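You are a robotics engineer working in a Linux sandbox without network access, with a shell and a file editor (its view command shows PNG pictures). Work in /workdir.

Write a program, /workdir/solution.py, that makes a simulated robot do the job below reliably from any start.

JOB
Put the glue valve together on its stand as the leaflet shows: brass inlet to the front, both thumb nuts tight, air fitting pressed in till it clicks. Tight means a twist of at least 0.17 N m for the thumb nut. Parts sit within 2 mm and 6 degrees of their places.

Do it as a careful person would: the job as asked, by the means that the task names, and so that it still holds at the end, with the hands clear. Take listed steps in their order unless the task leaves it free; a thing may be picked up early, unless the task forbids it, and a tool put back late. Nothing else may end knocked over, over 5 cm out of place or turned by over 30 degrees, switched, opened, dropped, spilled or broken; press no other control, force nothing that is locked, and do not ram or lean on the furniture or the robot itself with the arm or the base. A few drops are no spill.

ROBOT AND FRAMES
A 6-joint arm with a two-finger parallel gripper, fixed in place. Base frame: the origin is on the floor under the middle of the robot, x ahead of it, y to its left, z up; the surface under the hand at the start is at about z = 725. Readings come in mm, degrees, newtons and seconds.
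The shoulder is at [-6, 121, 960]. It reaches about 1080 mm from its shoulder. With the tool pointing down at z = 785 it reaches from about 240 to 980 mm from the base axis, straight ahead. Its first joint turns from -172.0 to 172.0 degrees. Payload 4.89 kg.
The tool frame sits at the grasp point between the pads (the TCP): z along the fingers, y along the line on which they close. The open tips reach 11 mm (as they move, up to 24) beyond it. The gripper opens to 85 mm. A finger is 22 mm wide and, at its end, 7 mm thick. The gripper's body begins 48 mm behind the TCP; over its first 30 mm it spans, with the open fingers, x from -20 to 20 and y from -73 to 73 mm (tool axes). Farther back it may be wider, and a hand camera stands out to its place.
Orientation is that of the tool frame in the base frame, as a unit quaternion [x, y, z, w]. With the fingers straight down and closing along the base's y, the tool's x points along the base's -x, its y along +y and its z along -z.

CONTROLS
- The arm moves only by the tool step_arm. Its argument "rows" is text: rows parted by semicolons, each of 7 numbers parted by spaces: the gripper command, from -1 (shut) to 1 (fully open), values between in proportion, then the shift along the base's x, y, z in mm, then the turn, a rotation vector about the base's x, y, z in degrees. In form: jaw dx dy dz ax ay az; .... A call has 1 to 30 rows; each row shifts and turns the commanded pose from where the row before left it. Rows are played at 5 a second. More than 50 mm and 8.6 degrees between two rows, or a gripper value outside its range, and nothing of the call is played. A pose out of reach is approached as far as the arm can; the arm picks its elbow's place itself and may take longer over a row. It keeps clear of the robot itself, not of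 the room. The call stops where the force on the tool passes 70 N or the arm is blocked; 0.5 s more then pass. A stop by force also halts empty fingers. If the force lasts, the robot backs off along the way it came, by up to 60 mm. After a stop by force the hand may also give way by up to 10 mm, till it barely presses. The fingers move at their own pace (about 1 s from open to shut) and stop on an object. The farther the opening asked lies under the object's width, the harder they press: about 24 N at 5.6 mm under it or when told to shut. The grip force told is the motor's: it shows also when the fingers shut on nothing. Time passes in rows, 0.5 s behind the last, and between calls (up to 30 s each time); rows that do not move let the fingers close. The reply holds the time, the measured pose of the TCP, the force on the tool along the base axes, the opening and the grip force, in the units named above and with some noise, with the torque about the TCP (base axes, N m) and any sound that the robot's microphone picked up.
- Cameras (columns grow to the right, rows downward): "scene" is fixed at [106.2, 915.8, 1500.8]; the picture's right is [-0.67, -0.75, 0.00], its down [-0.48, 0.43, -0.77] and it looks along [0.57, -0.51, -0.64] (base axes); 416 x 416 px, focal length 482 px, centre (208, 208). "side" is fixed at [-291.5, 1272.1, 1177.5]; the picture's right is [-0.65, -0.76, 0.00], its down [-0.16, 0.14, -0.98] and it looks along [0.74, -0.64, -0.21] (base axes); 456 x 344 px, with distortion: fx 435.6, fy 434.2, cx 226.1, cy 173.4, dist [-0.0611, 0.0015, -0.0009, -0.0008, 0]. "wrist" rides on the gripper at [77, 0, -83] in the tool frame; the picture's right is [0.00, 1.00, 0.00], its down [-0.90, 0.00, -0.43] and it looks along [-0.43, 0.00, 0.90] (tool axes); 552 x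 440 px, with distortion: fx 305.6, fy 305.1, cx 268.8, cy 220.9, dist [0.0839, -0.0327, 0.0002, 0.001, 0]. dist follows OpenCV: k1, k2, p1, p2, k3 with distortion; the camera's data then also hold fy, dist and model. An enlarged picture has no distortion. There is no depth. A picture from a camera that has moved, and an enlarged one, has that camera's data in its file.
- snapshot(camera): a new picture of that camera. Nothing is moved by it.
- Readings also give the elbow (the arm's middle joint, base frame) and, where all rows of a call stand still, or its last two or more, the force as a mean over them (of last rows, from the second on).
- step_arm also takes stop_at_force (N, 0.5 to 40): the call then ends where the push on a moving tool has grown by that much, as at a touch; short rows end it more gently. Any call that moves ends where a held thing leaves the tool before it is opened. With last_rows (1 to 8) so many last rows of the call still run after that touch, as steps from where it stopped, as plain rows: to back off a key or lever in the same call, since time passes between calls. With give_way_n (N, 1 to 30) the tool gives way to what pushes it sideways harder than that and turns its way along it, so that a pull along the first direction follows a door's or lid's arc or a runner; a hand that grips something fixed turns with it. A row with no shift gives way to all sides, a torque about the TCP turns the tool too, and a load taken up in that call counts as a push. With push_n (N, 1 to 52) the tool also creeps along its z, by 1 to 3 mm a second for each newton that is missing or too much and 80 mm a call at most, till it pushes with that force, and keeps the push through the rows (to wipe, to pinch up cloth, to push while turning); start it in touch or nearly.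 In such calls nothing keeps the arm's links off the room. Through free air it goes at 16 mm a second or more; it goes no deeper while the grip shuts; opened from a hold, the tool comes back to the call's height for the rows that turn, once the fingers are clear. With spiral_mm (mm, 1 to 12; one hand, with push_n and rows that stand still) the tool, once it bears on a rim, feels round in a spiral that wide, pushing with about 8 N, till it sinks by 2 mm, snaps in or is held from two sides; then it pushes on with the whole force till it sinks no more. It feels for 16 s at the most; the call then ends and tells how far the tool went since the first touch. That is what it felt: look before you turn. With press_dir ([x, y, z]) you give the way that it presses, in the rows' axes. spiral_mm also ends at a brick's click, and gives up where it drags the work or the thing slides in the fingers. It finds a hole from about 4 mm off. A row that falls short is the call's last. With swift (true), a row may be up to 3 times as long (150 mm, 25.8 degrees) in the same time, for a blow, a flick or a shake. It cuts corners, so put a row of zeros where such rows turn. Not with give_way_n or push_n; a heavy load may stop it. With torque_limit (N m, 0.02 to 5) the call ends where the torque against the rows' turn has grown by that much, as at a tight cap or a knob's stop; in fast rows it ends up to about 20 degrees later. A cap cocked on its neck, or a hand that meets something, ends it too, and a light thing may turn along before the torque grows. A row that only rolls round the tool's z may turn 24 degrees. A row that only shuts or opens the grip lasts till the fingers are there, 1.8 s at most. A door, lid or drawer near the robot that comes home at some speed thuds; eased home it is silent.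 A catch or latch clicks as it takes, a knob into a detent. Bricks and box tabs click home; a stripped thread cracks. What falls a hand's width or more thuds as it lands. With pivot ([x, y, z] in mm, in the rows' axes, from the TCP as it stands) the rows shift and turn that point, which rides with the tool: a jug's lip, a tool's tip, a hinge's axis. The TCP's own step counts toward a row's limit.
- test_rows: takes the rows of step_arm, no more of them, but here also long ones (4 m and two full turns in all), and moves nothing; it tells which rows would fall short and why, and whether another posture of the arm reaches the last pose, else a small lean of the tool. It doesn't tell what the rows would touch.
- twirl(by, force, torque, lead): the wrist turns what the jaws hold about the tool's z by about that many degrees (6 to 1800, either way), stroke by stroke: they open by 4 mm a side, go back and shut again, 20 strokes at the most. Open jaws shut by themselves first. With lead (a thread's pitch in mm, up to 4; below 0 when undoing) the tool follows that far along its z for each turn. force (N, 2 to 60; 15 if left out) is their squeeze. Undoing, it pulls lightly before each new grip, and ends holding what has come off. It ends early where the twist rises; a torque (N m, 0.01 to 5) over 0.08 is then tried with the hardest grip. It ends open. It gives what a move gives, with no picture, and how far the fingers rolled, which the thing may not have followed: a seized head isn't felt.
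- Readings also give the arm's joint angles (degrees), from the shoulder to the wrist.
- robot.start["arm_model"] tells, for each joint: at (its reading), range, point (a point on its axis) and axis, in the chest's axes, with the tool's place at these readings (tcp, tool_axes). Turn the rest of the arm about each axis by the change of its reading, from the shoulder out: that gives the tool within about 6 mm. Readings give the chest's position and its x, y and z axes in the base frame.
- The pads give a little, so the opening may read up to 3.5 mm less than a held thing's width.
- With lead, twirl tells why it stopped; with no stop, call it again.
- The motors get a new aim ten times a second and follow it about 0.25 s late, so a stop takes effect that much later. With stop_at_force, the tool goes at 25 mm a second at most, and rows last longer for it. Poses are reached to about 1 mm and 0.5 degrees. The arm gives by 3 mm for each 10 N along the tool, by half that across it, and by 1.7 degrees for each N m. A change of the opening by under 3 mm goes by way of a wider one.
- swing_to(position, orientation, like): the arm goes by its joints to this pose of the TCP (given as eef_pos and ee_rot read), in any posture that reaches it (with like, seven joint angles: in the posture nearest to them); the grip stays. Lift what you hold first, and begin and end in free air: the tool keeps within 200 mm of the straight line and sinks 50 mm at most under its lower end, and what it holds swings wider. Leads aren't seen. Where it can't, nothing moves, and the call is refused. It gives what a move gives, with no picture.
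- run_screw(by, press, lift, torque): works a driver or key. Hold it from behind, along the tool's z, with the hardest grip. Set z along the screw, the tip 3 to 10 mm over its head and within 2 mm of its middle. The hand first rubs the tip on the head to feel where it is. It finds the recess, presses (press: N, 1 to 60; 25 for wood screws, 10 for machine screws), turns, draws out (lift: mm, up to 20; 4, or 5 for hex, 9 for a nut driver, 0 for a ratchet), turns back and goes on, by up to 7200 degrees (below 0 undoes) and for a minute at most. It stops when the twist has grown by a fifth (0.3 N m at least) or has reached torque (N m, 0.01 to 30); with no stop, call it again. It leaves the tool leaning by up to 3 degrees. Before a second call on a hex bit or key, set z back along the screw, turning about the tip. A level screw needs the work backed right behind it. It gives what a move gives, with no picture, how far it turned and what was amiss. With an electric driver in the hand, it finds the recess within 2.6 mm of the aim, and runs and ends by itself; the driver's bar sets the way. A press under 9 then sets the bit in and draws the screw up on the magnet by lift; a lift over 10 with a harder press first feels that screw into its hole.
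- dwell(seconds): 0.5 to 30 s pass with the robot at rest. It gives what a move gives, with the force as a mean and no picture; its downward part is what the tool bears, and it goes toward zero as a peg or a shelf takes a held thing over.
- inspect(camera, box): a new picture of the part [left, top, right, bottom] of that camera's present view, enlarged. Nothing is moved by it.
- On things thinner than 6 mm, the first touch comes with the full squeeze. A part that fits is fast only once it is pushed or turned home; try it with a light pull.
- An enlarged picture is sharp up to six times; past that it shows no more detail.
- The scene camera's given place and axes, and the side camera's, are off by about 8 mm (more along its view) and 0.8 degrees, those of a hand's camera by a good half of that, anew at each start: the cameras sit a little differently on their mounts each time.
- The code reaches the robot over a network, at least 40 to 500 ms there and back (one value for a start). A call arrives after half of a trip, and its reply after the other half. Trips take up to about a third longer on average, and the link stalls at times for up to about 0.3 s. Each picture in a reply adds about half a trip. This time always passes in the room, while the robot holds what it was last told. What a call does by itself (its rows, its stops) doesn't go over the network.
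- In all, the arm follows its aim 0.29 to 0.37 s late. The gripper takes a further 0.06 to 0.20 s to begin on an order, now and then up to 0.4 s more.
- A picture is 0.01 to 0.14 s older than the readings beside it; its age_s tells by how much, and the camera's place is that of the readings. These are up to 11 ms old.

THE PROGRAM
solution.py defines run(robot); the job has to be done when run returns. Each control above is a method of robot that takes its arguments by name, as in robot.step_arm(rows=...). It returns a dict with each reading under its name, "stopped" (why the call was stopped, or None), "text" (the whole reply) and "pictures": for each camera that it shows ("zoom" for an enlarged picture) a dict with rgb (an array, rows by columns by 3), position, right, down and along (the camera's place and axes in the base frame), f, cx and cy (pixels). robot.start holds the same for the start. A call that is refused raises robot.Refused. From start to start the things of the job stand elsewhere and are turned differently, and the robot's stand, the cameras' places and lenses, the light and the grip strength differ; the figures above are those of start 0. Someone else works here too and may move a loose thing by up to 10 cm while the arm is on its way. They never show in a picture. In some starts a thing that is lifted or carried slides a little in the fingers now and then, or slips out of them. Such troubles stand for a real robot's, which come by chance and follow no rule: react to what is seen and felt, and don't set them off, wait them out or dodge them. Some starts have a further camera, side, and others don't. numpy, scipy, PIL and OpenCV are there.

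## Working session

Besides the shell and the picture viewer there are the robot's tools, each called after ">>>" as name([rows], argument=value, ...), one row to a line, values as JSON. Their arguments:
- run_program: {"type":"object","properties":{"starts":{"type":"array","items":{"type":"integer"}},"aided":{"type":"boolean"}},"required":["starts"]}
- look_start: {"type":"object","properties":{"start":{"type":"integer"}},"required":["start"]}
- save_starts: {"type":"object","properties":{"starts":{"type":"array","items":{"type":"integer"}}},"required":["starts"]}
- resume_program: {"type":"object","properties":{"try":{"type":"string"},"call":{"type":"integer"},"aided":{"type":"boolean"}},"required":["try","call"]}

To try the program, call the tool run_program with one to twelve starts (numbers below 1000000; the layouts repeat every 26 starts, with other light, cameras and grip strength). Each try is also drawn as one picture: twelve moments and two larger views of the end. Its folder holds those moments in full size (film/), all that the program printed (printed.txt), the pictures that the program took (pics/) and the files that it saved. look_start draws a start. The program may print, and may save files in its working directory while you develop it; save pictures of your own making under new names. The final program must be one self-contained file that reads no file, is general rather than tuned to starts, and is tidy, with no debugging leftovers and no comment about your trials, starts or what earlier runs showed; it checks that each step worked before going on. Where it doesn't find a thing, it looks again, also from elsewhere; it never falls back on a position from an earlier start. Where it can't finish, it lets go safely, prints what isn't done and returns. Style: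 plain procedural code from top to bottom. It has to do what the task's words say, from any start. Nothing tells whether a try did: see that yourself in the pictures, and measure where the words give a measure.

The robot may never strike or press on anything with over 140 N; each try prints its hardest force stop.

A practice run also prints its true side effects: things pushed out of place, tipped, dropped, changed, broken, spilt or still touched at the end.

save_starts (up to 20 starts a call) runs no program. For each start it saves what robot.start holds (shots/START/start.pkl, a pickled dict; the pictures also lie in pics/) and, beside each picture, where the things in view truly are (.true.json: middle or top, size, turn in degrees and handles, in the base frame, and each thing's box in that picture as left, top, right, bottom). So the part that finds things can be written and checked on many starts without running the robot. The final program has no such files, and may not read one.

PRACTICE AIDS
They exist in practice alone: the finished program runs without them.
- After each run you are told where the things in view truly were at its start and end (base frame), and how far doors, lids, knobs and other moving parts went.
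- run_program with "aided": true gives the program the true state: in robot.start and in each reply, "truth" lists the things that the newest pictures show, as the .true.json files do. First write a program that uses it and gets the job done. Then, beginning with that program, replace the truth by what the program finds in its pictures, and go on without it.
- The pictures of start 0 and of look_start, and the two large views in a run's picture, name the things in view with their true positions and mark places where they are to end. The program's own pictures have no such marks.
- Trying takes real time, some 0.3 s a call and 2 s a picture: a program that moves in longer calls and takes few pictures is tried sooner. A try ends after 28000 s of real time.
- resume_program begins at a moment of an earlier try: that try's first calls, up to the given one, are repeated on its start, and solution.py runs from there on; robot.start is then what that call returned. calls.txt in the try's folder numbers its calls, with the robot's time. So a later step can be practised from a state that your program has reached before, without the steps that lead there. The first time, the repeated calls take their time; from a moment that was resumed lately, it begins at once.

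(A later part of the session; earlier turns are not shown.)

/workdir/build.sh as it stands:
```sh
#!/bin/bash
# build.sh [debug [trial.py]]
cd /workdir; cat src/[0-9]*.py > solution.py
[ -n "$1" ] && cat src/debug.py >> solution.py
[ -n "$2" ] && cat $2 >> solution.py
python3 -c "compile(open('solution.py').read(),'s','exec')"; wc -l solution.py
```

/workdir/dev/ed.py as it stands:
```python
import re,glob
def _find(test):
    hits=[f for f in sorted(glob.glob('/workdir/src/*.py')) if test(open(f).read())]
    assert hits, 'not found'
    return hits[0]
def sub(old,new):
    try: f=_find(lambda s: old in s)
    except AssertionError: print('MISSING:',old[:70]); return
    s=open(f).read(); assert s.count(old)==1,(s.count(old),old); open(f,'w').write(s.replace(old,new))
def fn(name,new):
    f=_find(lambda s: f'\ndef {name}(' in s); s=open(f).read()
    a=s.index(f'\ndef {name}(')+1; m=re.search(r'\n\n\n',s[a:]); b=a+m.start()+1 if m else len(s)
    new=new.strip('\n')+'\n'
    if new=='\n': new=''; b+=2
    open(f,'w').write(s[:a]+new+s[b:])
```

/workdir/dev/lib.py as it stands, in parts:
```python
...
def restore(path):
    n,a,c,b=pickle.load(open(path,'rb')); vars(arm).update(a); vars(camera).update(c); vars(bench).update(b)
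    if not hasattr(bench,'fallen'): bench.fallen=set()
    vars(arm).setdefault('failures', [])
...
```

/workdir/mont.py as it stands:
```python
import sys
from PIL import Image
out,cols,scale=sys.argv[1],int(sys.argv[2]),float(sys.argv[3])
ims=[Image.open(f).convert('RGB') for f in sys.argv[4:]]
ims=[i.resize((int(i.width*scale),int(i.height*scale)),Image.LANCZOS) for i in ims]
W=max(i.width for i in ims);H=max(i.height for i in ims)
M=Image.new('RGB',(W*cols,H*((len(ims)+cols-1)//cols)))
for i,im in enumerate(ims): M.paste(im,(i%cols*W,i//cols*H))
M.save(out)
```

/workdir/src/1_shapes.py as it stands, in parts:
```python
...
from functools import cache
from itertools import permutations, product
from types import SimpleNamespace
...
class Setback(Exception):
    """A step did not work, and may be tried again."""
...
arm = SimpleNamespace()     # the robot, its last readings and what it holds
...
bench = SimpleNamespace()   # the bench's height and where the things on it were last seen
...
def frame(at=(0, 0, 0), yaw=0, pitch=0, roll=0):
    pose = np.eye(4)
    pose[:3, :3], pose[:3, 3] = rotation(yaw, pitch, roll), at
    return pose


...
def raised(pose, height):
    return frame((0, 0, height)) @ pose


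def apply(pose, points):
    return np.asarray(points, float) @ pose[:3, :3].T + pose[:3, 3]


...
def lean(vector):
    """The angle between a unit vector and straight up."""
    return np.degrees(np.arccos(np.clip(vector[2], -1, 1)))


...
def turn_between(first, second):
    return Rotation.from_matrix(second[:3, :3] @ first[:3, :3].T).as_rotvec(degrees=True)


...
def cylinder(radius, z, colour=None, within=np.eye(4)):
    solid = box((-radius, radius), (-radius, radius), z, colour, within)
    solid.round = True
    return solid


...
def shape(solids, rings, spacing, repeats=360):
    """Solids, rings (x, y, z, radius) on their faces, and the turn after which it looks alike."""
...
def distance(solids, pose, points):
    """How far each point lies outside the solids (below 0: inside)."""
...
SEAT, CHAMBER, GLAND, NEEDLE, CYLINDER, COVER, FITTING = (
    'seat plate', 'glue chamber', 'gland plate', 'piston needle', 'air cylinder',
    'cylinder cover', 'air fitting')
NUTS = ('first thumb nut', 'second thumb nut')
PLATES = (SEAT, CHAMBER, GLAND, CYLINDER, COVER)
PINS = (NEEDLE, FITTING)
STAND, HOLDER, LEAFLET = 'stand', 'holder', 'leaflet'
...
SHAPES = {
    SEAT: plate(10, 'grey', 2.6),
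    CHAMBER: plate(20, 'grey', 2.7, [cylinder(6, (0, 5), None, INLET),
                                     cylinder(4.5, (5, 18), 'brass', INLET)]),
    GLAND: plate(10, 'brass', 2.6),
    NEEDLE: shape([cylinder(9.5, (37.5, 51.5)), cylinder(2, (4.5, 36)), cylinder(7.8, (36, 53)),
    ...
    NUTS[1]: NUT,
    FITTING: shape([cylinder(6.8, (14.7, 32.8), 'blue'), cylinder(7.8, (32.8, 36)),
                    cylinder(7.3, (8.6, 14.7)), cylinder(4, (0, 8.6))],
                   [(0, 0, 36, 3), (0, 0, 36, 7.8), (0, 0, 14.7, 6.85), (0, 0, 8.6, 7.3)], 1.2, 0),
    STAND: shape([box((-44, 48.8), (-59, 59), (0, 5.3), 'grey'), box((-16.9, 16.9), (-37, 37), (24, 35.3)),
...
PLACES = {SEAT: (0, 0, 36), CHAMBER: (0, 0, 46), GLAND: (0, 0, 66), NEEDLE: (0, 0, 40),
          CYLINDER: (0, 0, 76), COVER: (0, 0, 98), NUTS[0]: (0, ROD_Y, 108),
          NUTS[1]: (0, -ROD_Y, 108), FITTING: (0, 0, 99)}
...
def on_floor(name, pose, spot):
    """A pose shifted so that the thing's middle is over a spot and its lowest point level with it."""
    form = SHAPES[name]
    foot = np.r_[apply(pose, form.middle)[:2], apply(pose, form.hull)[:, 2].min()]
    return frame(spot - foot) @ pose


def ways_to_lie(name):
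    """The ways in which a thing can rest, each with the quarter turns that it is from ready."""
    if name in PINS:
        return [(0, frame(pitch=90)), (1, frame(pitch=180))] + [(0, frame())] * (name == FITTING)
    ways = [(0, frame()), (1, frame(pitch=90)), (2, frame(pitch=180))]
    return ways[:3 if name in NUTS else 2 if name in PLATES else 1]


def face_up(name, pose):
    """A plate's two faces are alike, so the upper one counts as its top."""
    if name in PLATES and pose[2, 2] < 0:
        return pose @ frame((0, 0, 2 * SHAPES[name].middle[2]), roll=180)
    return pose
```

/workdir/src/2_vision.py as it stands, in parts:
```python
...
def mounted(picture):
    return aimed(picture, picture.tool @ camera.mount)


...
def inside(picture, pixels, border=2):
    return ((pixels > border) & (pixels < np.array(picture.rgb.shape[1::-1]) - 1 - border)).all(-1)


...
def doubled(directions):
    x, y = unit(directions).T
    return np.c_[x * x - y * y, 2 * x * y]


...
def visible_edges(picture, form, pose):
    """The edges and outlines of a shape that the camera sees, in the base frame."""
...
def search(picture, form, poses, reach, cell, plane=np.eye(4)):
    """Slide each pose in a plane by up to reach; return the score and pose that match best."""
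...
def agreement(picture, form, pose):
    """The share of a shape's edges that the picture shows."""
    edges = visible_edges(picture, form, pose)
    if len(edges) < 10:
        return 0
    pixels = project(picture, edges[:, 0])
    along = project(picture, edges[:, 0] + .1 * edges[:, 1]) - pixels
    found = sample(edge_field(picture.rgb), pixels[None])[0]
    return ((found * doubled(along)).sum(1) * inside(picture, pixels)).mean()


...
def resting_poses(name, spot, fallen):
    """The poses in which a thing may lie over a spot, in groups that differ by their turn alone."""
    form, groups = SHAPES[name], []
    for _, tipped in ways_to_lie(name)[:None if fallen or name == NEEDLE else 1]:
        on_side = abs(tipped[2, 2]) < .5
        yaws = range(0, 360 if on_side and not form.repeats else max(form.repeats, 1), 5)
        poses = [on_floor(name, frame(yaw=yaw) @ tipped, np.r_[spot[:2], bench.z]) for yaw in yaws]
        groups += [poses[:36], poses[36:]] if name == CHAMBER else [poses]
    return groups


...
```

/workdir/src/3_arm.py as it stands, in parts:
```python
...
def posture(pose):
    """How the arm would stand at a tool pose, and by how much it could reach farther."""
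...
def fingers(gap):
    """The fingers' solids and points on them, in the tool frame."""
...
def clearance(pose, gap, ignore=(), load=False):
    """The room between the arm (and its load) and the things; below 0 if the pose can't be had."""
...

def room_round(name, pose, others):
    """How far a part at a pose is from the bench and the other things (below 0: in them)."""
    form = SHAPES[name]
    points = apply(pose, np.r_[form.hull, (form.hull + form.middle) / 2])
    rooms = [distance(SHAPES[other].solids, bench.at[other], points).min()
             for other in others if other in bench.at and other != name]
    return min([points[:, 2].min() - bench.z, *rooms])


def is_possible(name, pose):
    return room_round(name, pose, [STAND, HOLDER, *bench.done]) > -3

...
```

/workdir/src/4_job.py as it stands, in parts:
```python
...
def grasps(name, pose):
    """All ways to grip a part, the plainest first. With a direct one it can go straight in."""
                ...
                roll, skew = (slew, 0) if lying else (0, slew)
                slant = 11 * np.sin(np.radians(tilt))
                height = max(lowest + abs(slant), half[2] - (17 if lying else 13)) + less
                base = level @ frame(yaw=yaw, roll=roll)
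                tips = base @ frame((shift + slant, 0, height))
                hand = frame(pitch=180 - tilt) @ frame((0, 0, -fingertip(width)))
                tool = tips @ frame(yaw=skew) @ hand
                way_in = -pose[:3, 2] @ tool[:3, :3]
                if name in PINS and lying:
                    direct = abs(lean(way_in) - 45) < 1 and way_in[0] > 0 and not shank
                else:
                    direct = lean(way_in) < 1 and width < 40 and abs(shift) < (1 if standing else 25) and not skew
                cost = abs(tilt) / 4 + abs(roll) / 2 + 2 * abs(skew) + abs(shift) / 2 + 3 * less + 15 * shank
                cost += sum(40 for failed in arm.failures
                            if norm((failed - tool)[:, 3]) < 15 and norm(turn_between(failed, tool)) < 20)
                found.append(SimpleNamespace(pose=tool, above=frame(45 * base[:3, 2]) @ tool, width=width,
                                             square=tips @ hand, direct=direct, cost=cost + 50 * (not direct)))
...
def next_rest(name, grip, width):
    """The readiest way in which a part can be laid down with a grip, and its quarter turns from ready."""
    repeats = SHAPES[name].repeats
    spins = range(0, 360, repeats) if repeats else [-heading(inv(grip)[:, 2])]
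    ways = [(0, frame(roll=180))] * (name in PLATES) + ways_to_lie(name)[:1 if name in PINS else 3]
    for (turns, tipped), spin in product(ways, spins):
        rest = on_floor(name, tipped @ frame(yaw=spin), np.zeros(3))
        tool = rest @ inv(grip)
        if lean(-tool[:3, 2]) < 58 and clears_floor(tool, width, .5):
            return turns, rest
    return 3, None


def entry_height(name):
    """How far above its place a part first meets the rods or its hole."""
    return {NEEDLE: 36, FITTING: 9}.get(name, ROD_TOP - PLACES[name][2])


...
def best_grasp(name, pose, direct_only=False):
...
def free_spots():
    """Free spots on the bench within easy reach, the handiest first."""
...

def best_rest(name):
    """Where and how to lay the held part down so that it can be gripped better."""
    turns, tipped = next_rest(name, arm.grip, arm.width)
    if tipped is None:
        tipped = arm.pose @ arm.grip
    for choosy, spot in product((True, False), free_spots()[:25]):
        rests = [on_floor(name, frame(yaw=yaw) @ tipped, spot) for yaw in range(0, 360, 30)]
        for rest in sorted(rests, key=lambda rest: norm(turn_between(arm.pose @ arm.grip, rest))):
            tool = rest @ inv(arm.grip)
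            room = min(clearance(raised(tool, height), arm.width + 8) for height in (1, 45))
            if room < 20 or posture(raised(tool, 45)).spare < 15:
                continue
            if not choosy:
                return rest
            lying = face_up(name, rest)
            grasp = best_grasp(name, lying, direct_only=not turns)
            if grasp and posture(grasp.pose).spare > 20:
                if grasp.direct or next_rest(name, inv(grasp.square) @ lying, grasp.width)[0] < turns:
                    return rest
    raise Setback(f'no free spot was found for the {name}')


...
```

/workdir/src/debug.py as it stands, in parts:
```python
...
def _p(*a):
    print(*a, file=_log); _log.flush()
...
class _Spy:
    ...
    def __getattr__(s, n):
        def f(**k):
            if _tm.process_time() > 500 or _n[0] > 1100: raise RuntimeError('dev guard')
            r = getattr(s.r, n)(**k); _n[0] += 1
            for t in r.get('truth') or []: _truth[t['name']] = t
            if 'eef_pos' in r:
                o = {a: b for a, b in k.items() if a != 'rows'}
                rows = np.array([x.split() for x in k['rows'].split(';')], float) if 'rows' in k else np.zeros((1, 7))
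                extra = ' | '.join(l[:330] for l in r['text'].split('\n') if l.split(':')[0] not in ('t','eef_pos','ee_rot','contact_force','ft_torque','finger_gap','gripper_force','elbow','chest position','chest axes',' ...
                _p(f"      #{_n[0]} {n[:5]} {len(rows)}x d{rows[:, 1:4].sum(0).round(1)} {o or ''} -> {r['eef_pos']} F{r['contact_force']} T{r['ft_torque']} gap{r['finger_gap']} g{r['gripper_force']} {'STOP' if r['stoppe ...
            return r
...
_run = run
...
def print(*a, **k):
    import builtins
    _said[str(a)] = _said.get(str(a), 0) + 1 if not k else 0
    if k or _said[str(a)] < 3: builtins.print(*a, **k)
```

View /workdir/pics/a.png

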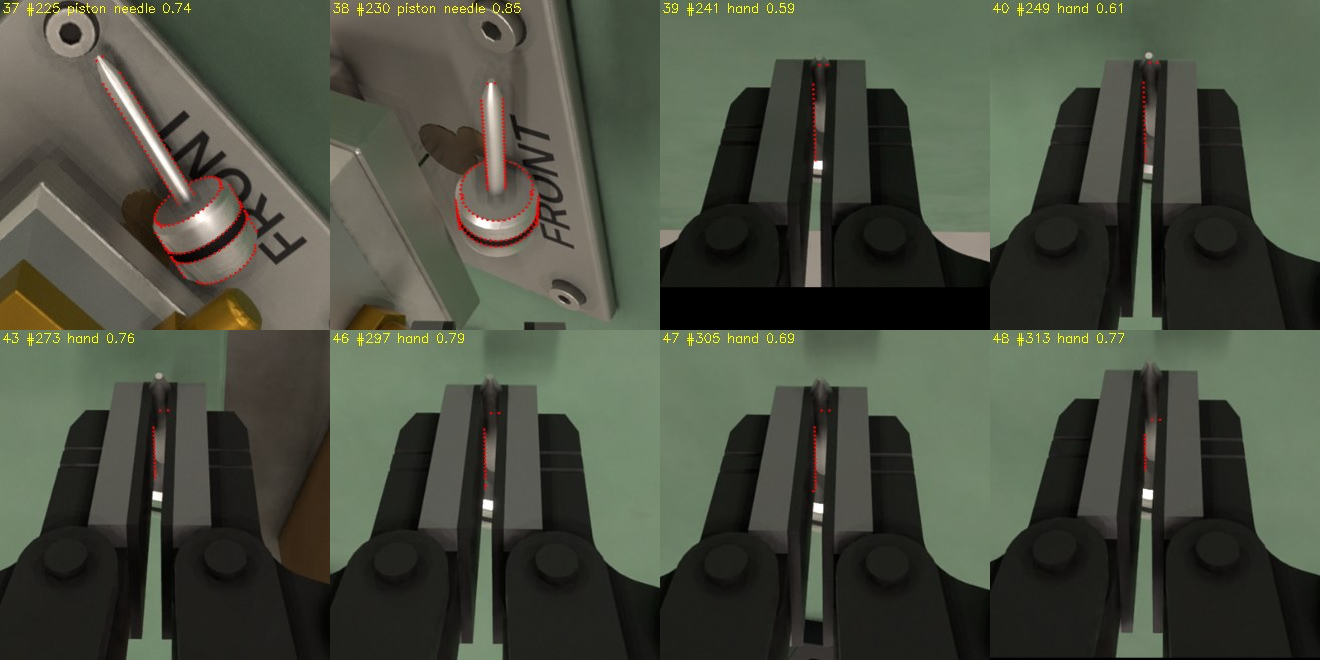

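```bash
cd /workdir && cat > /tmp/t1.py <<'EOF'
exec(open('/workdir/dev/lib.py').read())
restore('/workdir/runs/023_start13/state473.pkl'); arm.fingers={}
def vis(name,grip,w):
    pic=mounted(SimpleNamespace(tool=np.eye(4),blinds=[(fingers(w)[0][:6],np.eye(4))]))
    a=len(visible_edges(pic,SHAPES[name],grip)); pic.blinds=[]
    return a,len(visible_edges(pic,SHAPES[name],grip))
for name in (SEAT,CYLINDER,NUTS[0],NEEDLE,FITTING):
    for t,tip in ways_to_lie(name):
        p=on_floor(name,tip,np.array([700,0,725.])); seen=set(); out=[]
        for g in grasps(name,p):
            grip=inv(g.square)@p; key=(g.width,g.direct,round(grip[0,2]*2),round(grip[2,2]*2))
            if key in seen: continue
            seen.add(key); out.append((float(g.width),bool(g.direct),key[2:],vis(name,grip,g.width)))
        print(name,t,out)
EOF
python3 /tmp/t1.py
```

```text
seat plate 0 [(34.0, True, (0, -2), (160, 160)), (74.0, False, (0, -2), (176, 176)), (34.0, False, (0, -2), (160, 160)), (74.0, False, (1, -2), (176, 176)), (74.0, False, (-1, -2), (176, 176)), (34.0, False, (1, -2), (141, 141)), (34.0, False, (-1, -2), (160, 160)), (74.0, False, (1, -1), (136, 136)), (74.0, False, (-1, -1), (176, 176)), (34.0, False, (1, -1), (133, 136)), (34.0, False, (-1, -1), (160, 160)), (74.0, False, (2, -1), (176, 176)), (74.0, False, (-2, -1), (72, 72)), (34.0, False, (2, -1), (127, 136)), (34.0, False, (-2, -1), (40, 40))]
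seat plate 1 [(10.0, False, (0, 0), (89, 104)), (74.0, False, (2, 0), (176, 176)), (74.0, False, (-2, 0), (176, 176)), (74.0, False, (2, 1), (176, 176)), (74.0, False, (2, -1), (176, 176)), (74.0, False, (-2, -1), (176, 176)), (74.0, False, (-2, 1), (176, 176)), (74.0, False, (1, 1), (176, 176)), (74.0, False, (1, -1), (176, 176)), (74.0, False, (-1, -1), (176, 176)), (74.0, False, (-1, 1), (176, 176)), (74.0, False, (1, 2), (176, 176)), (74.0, False, (1, -2), (136, 136)), (74.0, False, (-1, -2), (176, 176)), (74.0, False, (-1, 2), (136, 136))]
air cylinder 0 [(34.0, True, (0, -2), (177, 177)), (74.0, False, (0, -2), (193, 193)), (34.0, False, (0, -2), (177, 177)), (74.0, False, (1, -2), (193, 193)), (74.0, False, (-1, -2), (193, 193)), (34.0, False, (1, -2), (147, 149)), (34.0, False, (-1, -2), (177, 177)), (74.0, False, (1, -1), (145, 145)), (74.0, False, (-1, -1), (193, 193)), (34.0, False, (1, -1), (131, 145)), (34.0, False, (-1, -1), (177, 177)), (74.0, False, (2, -1), (193, 193)), (74.0, False, (-2, -1), (80, 80)), (34.0, False, (2, -1), (128, 145)), (34.0, False, (-2, -1), (46, 46))]
air cylinder 1 [(22.0, False, (0, 0), (110, 115)), (74.0, False, (2, 0), (193, 193)), (74.0, False, (-2, 0), (193, 193)), (74.0, False, (2, 1), (193, 193)), (74.0, False, (2, -1), (193, 193)), (74.0, False, (-2, -1), (193, 193)), (74.0, False, (-2, 1), (193, 193)), (74.0, False, (1, 1), (78, 78)), (74.0, False, (1, -1), (161, 161)), (74.0, False, (-1, -1), (78, 78)), (74.0, False, (-1, 1), (161, 161)), (74.0, False, (1, 2), (193, 193)), (74.0, False, (1, -2), (145, 145)), (74.0, False, (-1, -2), (193, 193)), (74.0, False, (-1, 2), (145, 145))]
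first thumb nut 0 [(25.0, True, (0, -2), (109, 109)), (25.0, False, (0, -2), (109, 109)), (25.0, False, (1, -2), (105, 105)), (25.0, False, (-1, -2), (125, 125)), (25.0, False, (1, -1), (70, 70)), (25.0, False, (-1, -1), (130, 130)), (25.0, False, (2, -1), (89, 89)), (25.0, False, (-2, -1), (90, 90))]
first thumb nut 1 [(25.0, False, (-2, 0), (138, 138)), (25.0, False, (2, 0), (113, 113)), (25.0, False, (-2, -1), (136, 136)), (25.0, False, (-2, 1), (145, 145)), (25.0, False, (2, 1), (128, 128)), (25.0, False, (2, -1), (108, 108)), (25.0, False, (-1, -1), (131, 131)), (25.0, False, (-1, 1), (110, 110)), (25.0, False, (1, 1), (137, 137)), (25.0, False, (1, -1), (81, 81)), (25.0, False, (-1, -2), (128, 128)), (25.0, False, (-1, 2), (97, 97)), (25.0, False, (1, 2), (136, 136)), (25.0, False, (1, -2), (68, 68))]
first thumb nut 2 [(25.0, False, (0, 2), (146, 146)), (25.0, False, (-1, 2), (142, 142)), (25.0, False, (1, 2), (137, 137)), (25.0, False, (-1, 1), (99, 99)), (25.0, False, (1, 1), (136, 136)), (25.0, False, (-2, 1), (126, 126)), (25.0, False, (2, 1), (90, 90))]
piston needle 0 [(19.0, True, (-1, -1), (198, 199)), (19.0, False, (-2, 0), (186, 186)), (19.0, False, (2, 0), (178, 178)), (19.0, False, (-2, -1), (191, 191)), (19.0, False, (-2, 1), (171, 171)), (19.0, False, (2, 1), (192, 192)), (19.0, False, (2, -1), (144, 144)), (19.0, False, (-1, 1), (134, 134)), (19.0, False, (1, 1), (195, 196)), (19.0, False, (1, -1), (79, 79)), (19.0, False, (-1, -2), (193, 196)), (19.0, False, (-1, 2), (42, 42)), (19.0, False, (1, 2), (191, 194)), (19.0, False, (1, -2), (40, 40)), (4.0, False, (-2, 0), (31, 175)), (4.0, False, (2, 0), (156, 183)), (4.0, False, (-2, -1), (25, 192)), (4.0, False, (-2, 1), (39, 172)), (4.0, False, (2, 1), (166, 199)), (4.0, False, (2, -1), (136, 154)),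 (4.0, False, (-1, -1), (20, 196)), (4.0, False, (-1, 1), (17, 84)), (4.0, False, (1, 1), (134, 191)), (4.0, False, (1, -1), (78, 78)), (4.0, False, (-1, -2), (18, 185)), (4.0, False, (-1, 2), (7, 42)), (4.0, False, (1, 2), (119, 193)), (4.0, False, (1, -2), (40, 40))]
piston needle 1 [(19.0, False, (0, 2), (173, 173)), (19.0, False, (-1, 2), (170, 170)), (19.0, False, (1, 2), (187, 187)), (19.0, False, (-1, 1), (72, 72)), (19.0, False, (1, 1), (194, 194)), (19.0, False, (-2, 1), (167, 168)), (19.0, False, (2, 1), (182, 182)), (4.0, False, (0, 2), (137, 173)), (4.0, False, (-1, 2), (49, 168)), (4.0, False, (1, 2), (168, 187)), (4.0, False, (-1, 1), (4, 74)), (4.0, False, (1, 1), (175, 191)), (4.0, False, (-2, 1), (28, 142)), (4.0, False, (2, 1), (177, 194))]
air fitting 0 [(13.6, True, (-1, -1), (120, 148)), (13.6, False, (-2, 0), (98, 113)), (13.6, False, (2, 0), (129, 145)), (13.6, False, (-2, -1), (102, 124)), (13.6, False, (-2, 1), (98, 109)), (13.6, False, (2, 1), (121, 153)), (13.6, False, (2, -1), (124, 135)), (13.6, False, (-1, 1), (69, 71)), (13.6, False, (1, 1), (93, 123)), (13.6, False, (1, -1), (84, 84)), (13.6, False, (-1, -2), (126, 155)), (13.6, False, (-1, 2), (38, 38)), (13.6, False, (1, 2), (91, 124)), (13.6, False, (1, -2), (56, 56))]
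air fitting 1 [(13.6, False, (0, 2), (85, 113)), (13.6, False, (-1, 2), (89, 108)), (13.6, False, (1, 2), (94, 119)), (13.6, False, (-1, 1), (43, 51)), (13.6, False, (1, 1), (100, 124)), (13.6, False, (-2, 1), (89, 108)), (13.6, False, (2, 1), (104, 122))]
air fitting 0 [(15.6, True, (0, -2), (141, 141)), (15.6, False, (0, -2), (137, 141)), (15.6, False, (1, -2), (121, 121)), (15.6, False, (-1, -2), (151, 151)), (15.6, False, (1, -1), (68, 68)), (15.6, False, (-1, -1), (153, 157)), (15.6, False, (2, -1), (120, 120)), (15.6, False, (-2, -1), (119, 124))]
```

```bash
cd /workdir && cat > /tmp/e1.py <<'EOF'
exec(open('/workdir/dev/ed.py').read())
sub('''    """The share of a shape's edges that the picture shows."""''','''    """The share of a shape's edges that the picture shows. A mere glimpse counts for less."""''')
sub("return ((found * doubled(along)).sum(1) * inside(picture, pixels)).mean()","return (found * doubled(along)).sum(1) @ inside(picture, pixels) / max(len(edges), 70)")
fn('ways_to_lie','''
def ways_to_lie(name):
    """The ways in which a thing can rest: ready to go in, then by quarter turns less ready."""
    pitches = {NEEDLE: (90, 180), STAND: (0,), HOLDER: (0,)}.get(name, (0, 90) if name in PLATES else (0, 90, 180))
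    return [frame(pitch=pitch) for pitch in pitches]
''')
sub("for _, tipped in ways_to_lie(name)[:None if fallen or name == NEEDLE else 1]:","for tipped in ways_to_lie(name)[:None if fallen or name == NEEDLE else 1]:")
sub("    ways = [(0, frame(roll=180))] * (name in PLATES) + ways_to_lie(name)[:1 if name in PINS else 3]\n","    ways = [(0, frame(roll=180))] * (name in PLATES) + list(enumerate(ways_to_lie(name)))[:1 if name == NEEDLE else 3]\n")
sub("if name in PINS and lying:","if name == NEEDLE and lying:")
fn('room_round','''
def room_round(name, pose, others):
    """How far a part at a pose is from the bench and the other things (below 0: in them)."""
    form = SHAPES[name]
    points = apply(pose, np.r_[form.hull, (form.hull + form.middle) / 2])
    if name in PINS and lean(pose[:3, 2]) < 15:  # its point may stand in a hole
        points = points[points[:, 2] > pose[2, 3] + entry_height(name) - .5]
    rooms = [distance(SHAPES[other].solids, bench.at[other], points).min()
             for other in others if other in bench.at and other != name]
    return min([apply(pose, form.hull)[:, 2].min() - bench.z, *rooms])
''')
fn('best_rest','''
def possible_rests(name, tipped):
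    """Poses on the bench at which the hand can let go of the held part, the handiest first."""
    for spot in free_spots():
        rests = [on_floor(name, frame(yaw=yaw) @ tipped, spot) for yaw in range(0, 360, 30)]
        for rest in sorted(rests, key=lambda rest: norm(turn_between(arm.pose @ arm.grip, rest))):
            low, high = (raised(rest @ inv(arm.grip), height) for height in (1, 45))
            if posture(high).spare > 15 and all(clearance(tool, arm.width + 8) > 20 for tool in (low, high)):
                yield rest


def best_rest(name):
    """Where and how to lay the held part down so that it can be gripped better."""
    turns, tipped = next_rest(name, arm.grip, arm.width)
    rests = list(islice(possible_rests(name, arm.pose @ arm.grip if tipped is None else tipped), 20))
    if not rests:
        raise Setback(f'no free spot was found for the {name}')
    for rest in rests:
        lying = face_up(name, rest)
        grasp = best_grasp(name, lying, direct_only=not turns)
        if grasp and posture(grasp.pose).spare > 20:
            if grasp.direct or next_rest(name, inv(grasp.square) @ lying, grasp.width)[0] < turns:
                return rest
    return rests[0]
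''')
sub("from itertools import permutations, product","from itertools import islice, permutations, product")
EOF
python3 /tmp/e1.py; python3 mont.py pics/a.png 4 1 $(grep "refine.*air fitting" runs/023_start13/log.txt | awk '{print $2}' | sed -n '2p;4p;8p;9p;11p;13p;14p;19p' | sed 's/o//' | xargs printf 'runs/023_start13/o%03d.jpg\n')
```

```text
(no output)
```

View /workdir/pics/a.png

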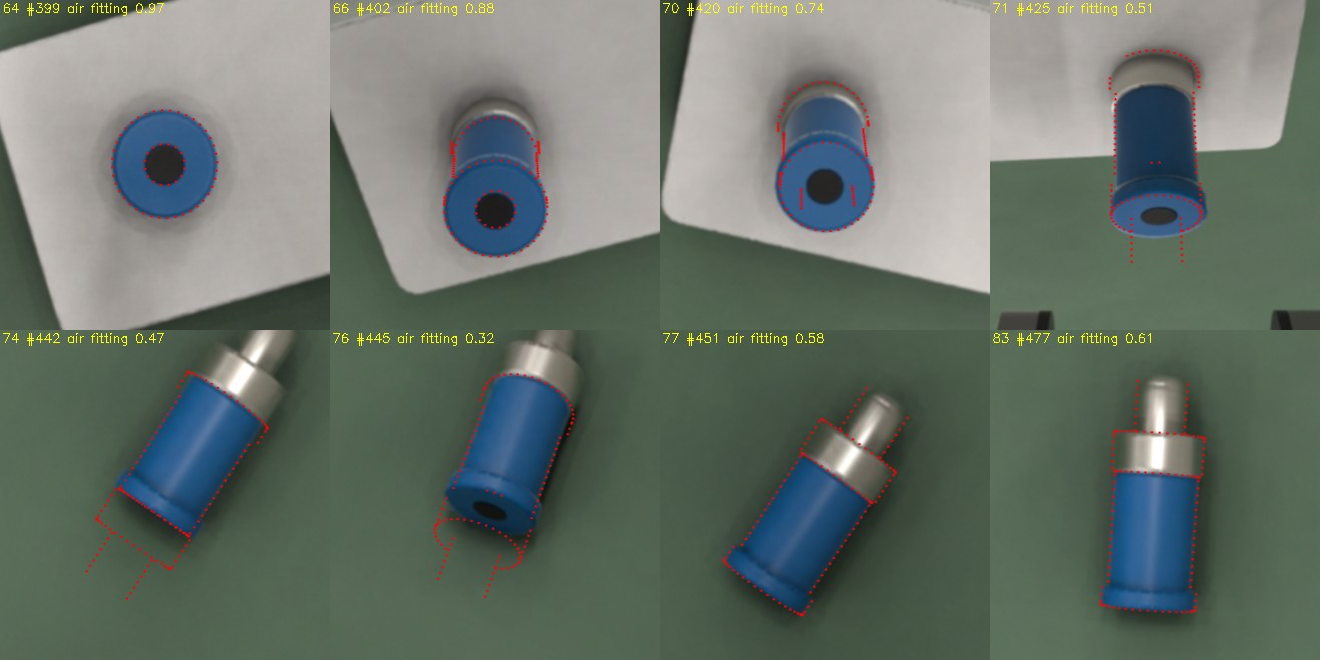

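```bash
cd /workdir && cat > /tmp/e1.py <<'EOF'
exec(open('/workdir/dev/ed.py').read())
sub("""    FITTING: shape([cylinder(6.8, (14.7, 32.8), 'blue'), cylinder(7.8, (32.8, 36)),
                    cylinder(7.3, (8.6, 14.7)), cylinder(4, (0, 8.6))],
                   [(0, 0, 36, 3), (0, 0, 36, 7.8), (0, 0, 14.7, 6.85), (0, 0, 8.6, 7.3)], 1.2, 0),""",
"""    FITTING: shape([cylinder(6.7, (14.7, 32.8), 'blue'), cylinder(7.7, (32.8, 36)),
                    cylinder(7.2, (8.6, 14.7)), cylinder(3.2, (.1, 8.6))],
                   [(0, 0, 36, 3), (0, 0, 36, 7.75), (0, 0, 14.7, 6.75), (0, 0, 8.6, 7.2),
                    (0, 0, 0, 2.4)], 1.2, 0),""")
EOF
python3 /tmp/e1.py; ls trials; cat trials/drop*.py | head -60
```

```text
a.py
flip.py
probe.py
tw.pycat: 'trials/drop*.py': No such file or directory
```

```bash
cd /workdir && grep -n "cylinder(3.2" src/1_shapes.py; cat > dev/slips.py <<'EOF'
import glob,re,sys
for f in sorted(glob.glob('/workdir/runs/*/log.txt')):
    if f.split('/')[-2] < (sys.argv[1] if len(sys.argv)>1 else ''): continue
    L=open(f).read().split('\n'); st=None; pk=None
    for i,l in enumerate(L):
        if l.startswith('  calib'): st=[float(x) for x in re.findall(r'\[(\S+) (\S+) (\S+) \|',l)[1]]
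        if l.startswith('> pick_up'): pk=i
        if 'left the fingers' in l and st and pk:
            P=[[float(x) for x in m.group(1).split(',')] for k in L[pk:i] if (m:=re.search(r'-> \[(.*?)\] .* g(\d\d)',k))]
            d=sum(sum((a-b)**2 for a,b in zip(p,q))**.5 for p,q in zip(P,P[1:])); p=P[-1]
            print(f.split('/')[-2], l.split('the ')[1][:14], 'path %d'%d, 'to stand %d'%((p[0]-st[0])**2+(p[1]-st[1])**2)**.5, 'h %d'%(p[2]-725))
EOF
python3 dev/slips.py; grep -c "^> pick_up" runs/0[12]*/log.txt | awk -F: '{s+=$2} END {print s}'
```

```text
193:                    cylinder(7.2, (8.6, 14.7)), cylinder(3.2, (.1, 8.6))],
014_start5 first thumb nu path 169 to stand 276 h 72
015_start2 seat plate lef path 209 to stand 61 h 169
015_start3 seat plate lef path 43 to stand 105 h 68
015_start6 gland plate le path 0 to stand 190 h 23
015_start6 second thumb n path 366 to stand 38 h 170
015_start6 second thumb n path 319 to stand 25 h 170
019_start2 seat plate lef path 79 to stand 123 h 66
019_start2 gland plate le path 163 to stand 347 h 57
019_start2 air cylinder l path 43 to stand 151 h 75
019_start2 first thumb nu path 21 to stand 25 h 160
019_start3 glue chamber l path 43 to stand 137 h 75
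022_start10 piston needle  path 246 to stand 105 h 182
022_start10 air cylinder l path 44 to stand 349 h 76
022_start10 air cylinder l path 110 to stand 240 h 70
023_start4 glue chamber l path 111 to stand 241 h 73
023_start4 glue chamber l path 48 to stand 264 h 77
023_start4 gland plate le path 132 to stand 199 h 63
023_start4 air cylinder l path 43 to stand 329 h 77
023_start7 glue chamber l path 0 to stand 302 h 27
023_start7 gland plate le path 45 to stand 140 h 70
318
```

```bash
cd /workdir && cat > trials/drop.py <<'EOF'

# ---- development only: open the fingers once per part while it is carried, to practise recovery
_WHICH = globals().get('_WHICH', list(PLACES))
class _Dropper:
    def __init__(s, r, seed):
        s.r = r; s.start = r.start; s.Refused = r.Refused; rng = np.random.default_rng(seed)
        s.plan = {n: (rng.uniform(0, 80) if rng.random() < .65 else rng.uniform(80, 200)) for n in _WHICH}
    def __getattr__(s, n): return getattr(s.r, n)
    def step_arm(s, rows, **k):
        if arm.held in s.plan and not k:
            R = np.array([x.split() for x in rows.split(';')], float); P = arm.pose[:3, 3] + np.cumsum(R[:, 1:4], 0)
            goal = apply(bench.at[STAND], PLACES[arm.held])
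            hit = np.nonzero((norm((P - goal)[:, :2], axis=1) < s.plan[arm.held] + 3) & (P[:, 2] > bench.z + (100 if arm.held == FITTING else 60)))[0]
            if len(hit):
                i = hit[0]; _p(f'## DROP {arm.held} {s.plan.pop(arm.held):.0f}')
                txt = [' '.join(map(str, x)) for x in R[:i + 1]]
                s.r.step_arm(rows=';'.join(txt))
                s.r.step_arm(rows=f'{2 * (arm.width + 9) / 85 - 1:.3f} 0 0 0 0 0 0')
                return s.r.step_arm(rows='-1 0 0 0 0 0 0;-1 0 0 0 0 0 0')
        return s.r.step_arm(rows=rows, **k)
def _trial(robot):
    _run(_Dropper(robot, int(np.asarray(robot.start['pictures']['wrist']['rgb']).sum()) + globals().get('_SEED', 0)))
EOF
./build.sh debug
```

```text
1567 solution.py
```

>>> run_program(starts=[9,11,12,14,15,19], aided=true)

```text
start 9: the program ran to its end; ended at 1181 s after 427 calls; force stops 0; side effects: none; picture: runs/027_start9/film.png
truly, at the start (base frame, mm): seat plate middle [554.0, 184.0, 730.0], turned 162.0 degrees; glue chamber middle [714.0, 561.0, 735.0], turned 165.0 degrees; gland plate middle [613.0, 407.0, 730.0], turned -92.0 degrees; air cylinder middle [509.0, -32.0, 736.0], turned 105.0 degrees; cylinder cover middle [773.0, 160.0, 730.0], turned 82.0 degrees; piston needle middle [631.0, -13.0, 734.0], turned 70.0 degrees; thumb nut middle [622.0, 585.0, 733.0], turned 11.0 degrees; thumb nut middle [539.0, 512.0, 733.0], turned 14.0 degrees; air fitting middle [710.0, 150.0, 774.0], turned 0.0 degrees
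truly, at the end (base frame, mm): seat plate middle [670.0, 291.0, 766.0], turned -90.0 degrees; glue chamber middle [661.0, 291.0, 781.0], turned -90.0 degrees; gland plate middle [670.0, 291.0, 796.0], turned -90.0 degrees; air cylinder middle [670.0, 290.0, 812.0], turned -90.0 degrees; cylinder cover middle [670.0, 290.0, 828.0], turned -90.0 degrees; piston needle middle [670.0, 290.0, 791.0], turned -168.0 degrees; thumb nut middle [670.0, 264.0, 841.0], turned -54.0 degrees; thumb nut middle [670.0, 316.0, 841.0], turned -34.0 degrees; air fitting middle [670.0, 290.0, 842.0], turned 90.0 degrees; leaflet middle [914.0, 320.0, 858.0], turned -89.0 degrees
The valve is put together.

start 11: the program ran to its end; ended at 1178 s after 466 calls; force stops 0; side effects: none; picture: runs/027_start11/film.png
truly, at the start (base frame, mm): seat plate middle [603.0, 407.0, 730.0], turned 139.0 degrees; glue chamber middle [579.0, 732.0, 735.0], turned -88.0 degrees; gland plate middle [844.0, 385.0, 730.0], turned 97.0 degrees; air cylinder middle [657.0, 272.0, 736.0], turned -43.0 degrees; cylinder cover middle [777.0, 145.0, 730.0], turned -34.0 degrees; piston needle middle [859.0, 21.0, 734.0], turned -35.0 degrees; thumb nut middle [826.0, 531.0, 733.0], turned -12.0 degrees; thumb nut middle [788.0, 472.0, 733.0], turned -17.0 degrees; air fitting middle [810.0, 250.0, 774.0], turned 0.0 degrees
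truly, at the end (base frame, mm): seat plate middle [770.0, 389.0, 766.0], turned -90.0 degrees; glue chamber middle [760.0, 390.0, 781.0], turned -90.0 degrees; gland plate middle [769.0, 389.0, 796.0], turned 90.0 degrees; air cylinder middle [770.0, 390.0, 812.0], turned 90.0 degrees; cylinder cover middle [770.0, 390.0, 828.0], turned 90.0 degrees; piston needle middle [770.0, 390.0, 791.0], turned -146.0 degrees; thumb nut middle [770.0, 364.0, 841.0], turned -51.0 degrees; thumb nut middle [770.0, 416.0, 841.0], turned -147.0 degrees; air fitting middle [770.0, 390.0, 842.0], turned 75.0 degrees; leaflet middle [1032.0, 381.0, 858.0], turned -89.0 degrees
Setback: the piston needle has moved.
The valve is put together.

start 12: the program ran to its end; ended at 1082 s after 397 calls; force stops 0; side effects: none; picture: runs/027_start12/film.png
truly, at the start (base frame, mm): seat plate middle [653.0, 313.0, 730.0], turned -61.0 degrees; glue chamber middle [739.0, 488.0, 735.0], turned -2.0 degrees; gland plate middle [752.0, 626.0, 730.0], turned -178.0 degrees; air cylinder middle [862.0, 285.0, 736.0], turned -59.0 degrees; cylinder cover middle [619.0, 192.0, 730.0], turned 172.0 degrees; piston needle middle [824.0, 126.0, 734.0], turned 32.0 degrees; thumb nut middle [587.0, 634.0, 733.0], turned 92.0 degrees; thumb nut middle [669.0, 577.0, 733.0], turned 49.0 degrees; air fitting middle [810.0, 200.0, 774.0], turned 0.0 degrees
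truly, at the end (base frame, mm): seat plate middle [771.0, 341.0, 766.0], turned 90.0 degrees; glue chamber middle [761.0, 340.0, 781.0], turned -90.0 degrees; gland plate middle [769.0, 340.0, 796.0], turned -90.0 degrees; air cylinder middle [769.0, 339.0, 812.0], turned 90.0 degrees; cylinder cover middle [770.0, 339.0, 828.0], turned -90.0 degrees; piston needle middle [770.0, 340.0, 791.0], turned -178.0 degrees; thumb nut middle [770.0, 314.0, 841.0], turned 31.0 degrees; thumb nut middle [770.0, 366.0, 841.0], turned 2.0 degrees; air fitting middle [770.0, 339.0, 842.0], turned 86.0 degrees; leaflet middle [1042.0, 296.0, 858.0], turned -89.0 degrees
The valve is put together.

start 14: the program ran to its end; ended at 1137 s after 439 calls; force stops 0; side effects: none; picture: runs/027_start14/film.png
truly, at the start (base frame, mm): seat plate middle [523.0, 482.0, 730.0], turned -138.0 degrees; glue chamber middle [749.0, 576.0, 735.0], turned -113.0 degrees; gland plate middle [671.0, 559.0, 730.0], turned -94.0 degrees; air cylinder middle [441.0, 356.0, 736.0], turned -8.0 degrees; cylinder cover middle [781.0, 272.0, 730.0], turned -29.0 degrees; piston needle middle [781.0, 142.0, 734.0], turned -72.0 degrees; thumb nut middle [592.0, 633.0, 733.0], turned -38.0 degrees; thumb nut middle [541.0, 590.0, 733.0], turned -33.0 degrees; air fitting middle [710.0, 200.0, 774.0], turned 0.0 degrees
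truly, at the end (base frame, mm): seat plate middle [670.0, 339.0, 766.0], turned -90.0 degrees; glue chamber middle [661.0, 341.0, 781.0], turned -90.0 degrees; gland plate middle [670.0, 341.0, 796.0], turned -90.0 degrees; air cylinder middle [671.0, 340.0, 812.0], turned 90.0 degrees; cylinder cover middle [670.0, 340.0, 828.0], turned -90.0 degrees; piston needle middle [670.0, 340.0, 791.0], turned 168.0 degrees; thumb nut middle [670.0, 314.0, 841.0], turned -93.0 degrees; thumb nut middle [670.0, 366.0, 841.0], turned -92.0 degrees; air fitting middle [670.0, 340.0, 842.0], turned 90.0 degrees; leaflet middle [940.0, 327.0, 858.0], turned -91.0 degrees
The valve is put together.

start 15: the program ran to its end; ended at 1526 s after 600 calls; force stops 0; side effects: none; picture: runs/027_start15/film.png
truly, at the start (base frame, mm): seat plate middle [774.0, 441.0, 730.0], turned 102.0 degrees; glue chamber middle [567.0, 344.0, 735.0], turned -129.0 degrees; gland plate middle [657.0, 690.0, 730.0], turned 106.0 degrees; air cylinder middle [619.0, 220.0, 736.0], turned -178.0 degrees; cylinder cover middle [801.0, 279.0, 730.0], turned -77.0 degrees; piston needle middle [615.0, 141.0, 734.0], turned 170.0 degrees; thumb nut middle [587.0, 484.0, 733.0], turned -28.0 degrees; thumb nut middle [655.0, 474.0, 733.0], turned 75.0 degrees; air fitting middle [760.0, 150.0, 774.0], turned 0.0 degrees
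truly, at the end (base frame, mm): seat plate middle [721.0, 291.0, 766.0], turned 90.0 degrees; glue chamber middle [711.0, 290.0, 781.0], turned -90.0 degrees; gland plate middle [720.0, 291.0, 796.0], turned 90.0 degrees; air cylinder middle [721.0, 291.0, 812.0], turned -90.0 degrees; cylinder cover middle [720.0, 290.0, 828.0], turned -90.0 degrees; piston needle middle [720.0, 290.0, 791.0], turned -36.0 degrees; thumb nut middle [720.0, 264.0, 841.0], turned -151.0 degrees; thumb nut middle [720.0, 316.0, 841.0], turned 50.0 degrees; air fitting middle [720.0, 290.0, 842.0], turned 90.0 degrees; leaflet middle [973.0, 354.0, 858.0], turned -93.0 degrees
Setback: the seat plate left the fingers.
Setback: the seat plate has moved.
Setback: the gland plate left the fingers.
Setback: the piston needle left the fingers.
Setback: the cylinder cover left the fingers.
Setback: the first thumb nut left the fingers.
Setback: the second thumb nut left the fingers.
The valve is put together.

start 19: the program ran to its end; ended at 1124 s after 443 calls; force stops 0; side effects: none; picture: runs/027_start19/film.png
truly, at the start (base frame, mm): seat plate middle [825.0, 326.0, 730.0], turned -3.0 degrees; glue chamber middle [857.0, 660.0, 735.0], turned 141.0 degrees; gland plate middle [751.0, 562.0, 730.0], turned -32.0 degrees; air cylinder middle [568.0, 215.0, 736.0], turned 67.0 degrees; cylinder cover middle [562.0, 419.0, 730.0], turned -72.0 degrees; piston needle middle [671.0, 338.0, 740.0], turned 112.0 degrees; thumb nut middle [553.0, 625.0, 733.0], turned -11.0 degrees; thumb nut middle [675.0, 635.0, 733.0], turned -30.0 degrees; air fitting middle [760.0, 250.0, 774.0], turned 0.0 degrees
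truly, at the end (base frame, mm): seat plate middle [720.0, 391.0, 766.0], turned 90.0 degrees; glue chamber middle [711.0, 391.0, 781.0], turned -90.0 degrees; gland plate middle [720.0, 391.0, 796.0], turned 90.0 degrees; air cylinder middle [721.0, 391.0, 812.0], turned 90.0 degrees; cylinder cover middle [721.0, 390.0, 828.0], turned -90.0 degrees; piston needle middle [720.0, 391.0, 791.0], turned -145.0 degrees; thumb nut middle [720.0, 364.0, 841.0], turned -70.0 degrees; thumb nut middle [720.0, 416.0, 841.0], turned -81.0 degrees; air fitting middle [721.0, 390.0, 842.0], turned 75.0 degrees; leaflet middle [989.0, 390.0, 858.0], turned -90.0 degrees
The valve is put together.
```

```bash
cd /workdir; grep -c leant runs/027*/log.txt; tail -qn1 runs/027*/log.txt; for r in 11 15; do grep -v '^      #' runs/027_start$r/log.txt | grep -B9 -A12 "has moved" | cut -c1-150; done; sed -i 's/_tm.process_time() > 500 or _n\[0\] > 1100/_tm.process_time() > 700 or _n[0] > 1600/' src/debug.py; ./build.sh debug trials/drop.py
```

```text
runs/027_start11/log.txt:0
runs/027_start12/log.txt:0
runs/027_start14/log.txt:0
runs/027_start15/log.txt:0
runs/027_start19/log.txt:0
runs/027_start9/log.txt:0
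end cpu 67.456869942
end cpu 63.248477023
end cpu 56.498193409
end cpu 133.083241526
end cpu 62.676778589
end cpu 56.402862937
> advance (piston needle) #204 cpu48
    refine o27 #207 piston needle 1 (0.79,[873.9 42.6 734.7 | z-125.2 x-0.0 y90.0]) moved 0.7
    refine o28 #207 piston needle 1 (0.80,[873.8 42.6 735.0 | z-125.2 x-0.0 y88.9]) moved 0.8
    refine o29 #210 piston needle 2 (0.79,[873.8 42.6 734.7 | z-125.2 x0.0 y90.0]) moved 0.8
    refine o30 #210 piston needle 2 (0.80,[873.8 42.6 734.1 | z-125.3 x0.1 y89.6]) moved 1.0
  measure (piston needle) = True
> pick_up (piston needle) #210 cpu49
  best_grasp (piston needle) = grasp[842.7 -1.5 751.7 | z-125.2 x0.0 y-135.0] w19.0 gap35.0 direct=True cost11 spare224
    refine o31 #214 piston needle 1 (-0.00,[873.7 42.5 734.7 | z-125.4 x0.0 y90.0]) moved 0.1
!! last_look: the piston needle has moved #214
> advance (piston needle) #214 cpu49
    refine o32 #218 piston needle 1 (0.01,[863.7 24.9 734.7 | z-136.6 x0.0 y90.0]) moved 0.7
    refine o33 #218 piston needle 1 (0.01,[863.7 25.0 735.2 | z-136.5 x0.0 y90.3]) moved 0.9
  measure (piston needle) = False
  sightings 1 ['piston needle', 'air cylinder'] -> ['piston needle', 'cylinder cover']
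    refine o34 #224 piston needle 1 (0.80,[816.6 -5.7 734.7 | z-149.2 x-0.0 y90.0]) moved 1.1
    refine o35 #224 piston needle 1 (0.82,[816.6 -5.8 734.8 | z-149.3 x-0.0 y88.7]) moved 1.1
    refine o36 #227 piston needle 2 (0.82,[816.5 -5.8 734.7 | z-149.3 x-0.0 y90.0]) moved 1.1
    refine o37 #227 piston needle 2 (0.83,[816.6 -5.8 734.5 | z-149.4 x0.0 y89.3]) moved 1.1
  measure (piston needle) = True
> pick_up (piston needle) #227 cpu51
  best_grasp (piston needle) = grasp[770.2 -33.3 751.7 | z-149.3 x0.0 y-135.0] w19.0 gap35.0 direct=True cost11 spare335
  sightings 1 ['seat plate', 'glue chamber'] -> ['seat plate', 'first thumb nut', 'second thumb nut']
    refine o5 #103 seat plate 1 (0.99,[774.7 440.9 725.4 | z12.4 x-0.0 y-0.0]) moved 0.3
    refine o6 #103 seat plate 1 (0.99,[774.8 441.0 726.3 | z12.4 x0.1 y-0.3]) moved 1.0
    refine o7 #106 seat plate 2 (0.97,[774.8 440.8 725.4 | z12.4 x0.0 y-0.0]) moved 0.5
    refine o8 #106 seat plate 2 (0.97,[774.8 440.8 725.2 | z12.4 x0.7 y0.0]) moved 0.5
  measure (seat plate) = True
> pick_up (seat plate) #106 cpu39
  best_grasp (seat plate) = grasp[774.8 440.8 750.1 | z102.4 x-0.0 y180.0] w34.0 gap50.0 direct=True cost0 spare85
    refine o9 #110 seat plate 1 (0.10,[774.3 441.7 725.4 | z14.6 x0.0 y-0.0]) moved 1.0
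!! last_look: the seat plate has moved #110
> advance (seat plate) #110 cpu39
    refine o10 #114 seat plate 1 (0.11,[786.3 427.1 725.4 | z14.0 x0.0 y-0.0]) moved 1.2
    refine o11 #114 seat plate 1 (0.11,[786.0 427.2 726.0 | z14.2 x-0.2 y0.7]) moved 1.6
  measure (seat plate) = False
  sightings 1 ['seat plate', 'glue chamber'] -> ['seat plate', 'first thumb nut', 'second thumb nut']
    refine o12 #120 seat plate 1 (0.99,[800.6 369.2 725.4 | z14.6 x-0.0 y-0.0]) moved 0.3
    refine o13 #120 seat plate 1 (0.99,[800.6 369.3 726.5 | z14.6 x0.4 y-0.3]) moved 1.1
    refine o14 #123 seat plate 2 (0.97,[800.5 369.5 725.4 | z14.6 x-0.0 y-0.0]) moved 0.4
    refine o15 #123 seat plate 2 (0.96,[800.5 369.5 725.5 | z14.6 x-0.3 y-0.1]) moved 0.4
  measure (seat plate) = True
> pick_up (seat plate) #123 cpu45
  best_grasp (seat plate) = grasp[800.5 369.5 750.1 | z104.6 x-0.0 y-180.0] w34.0 gap50.0 direct=True cost0 spare97
1589 solution.py
```

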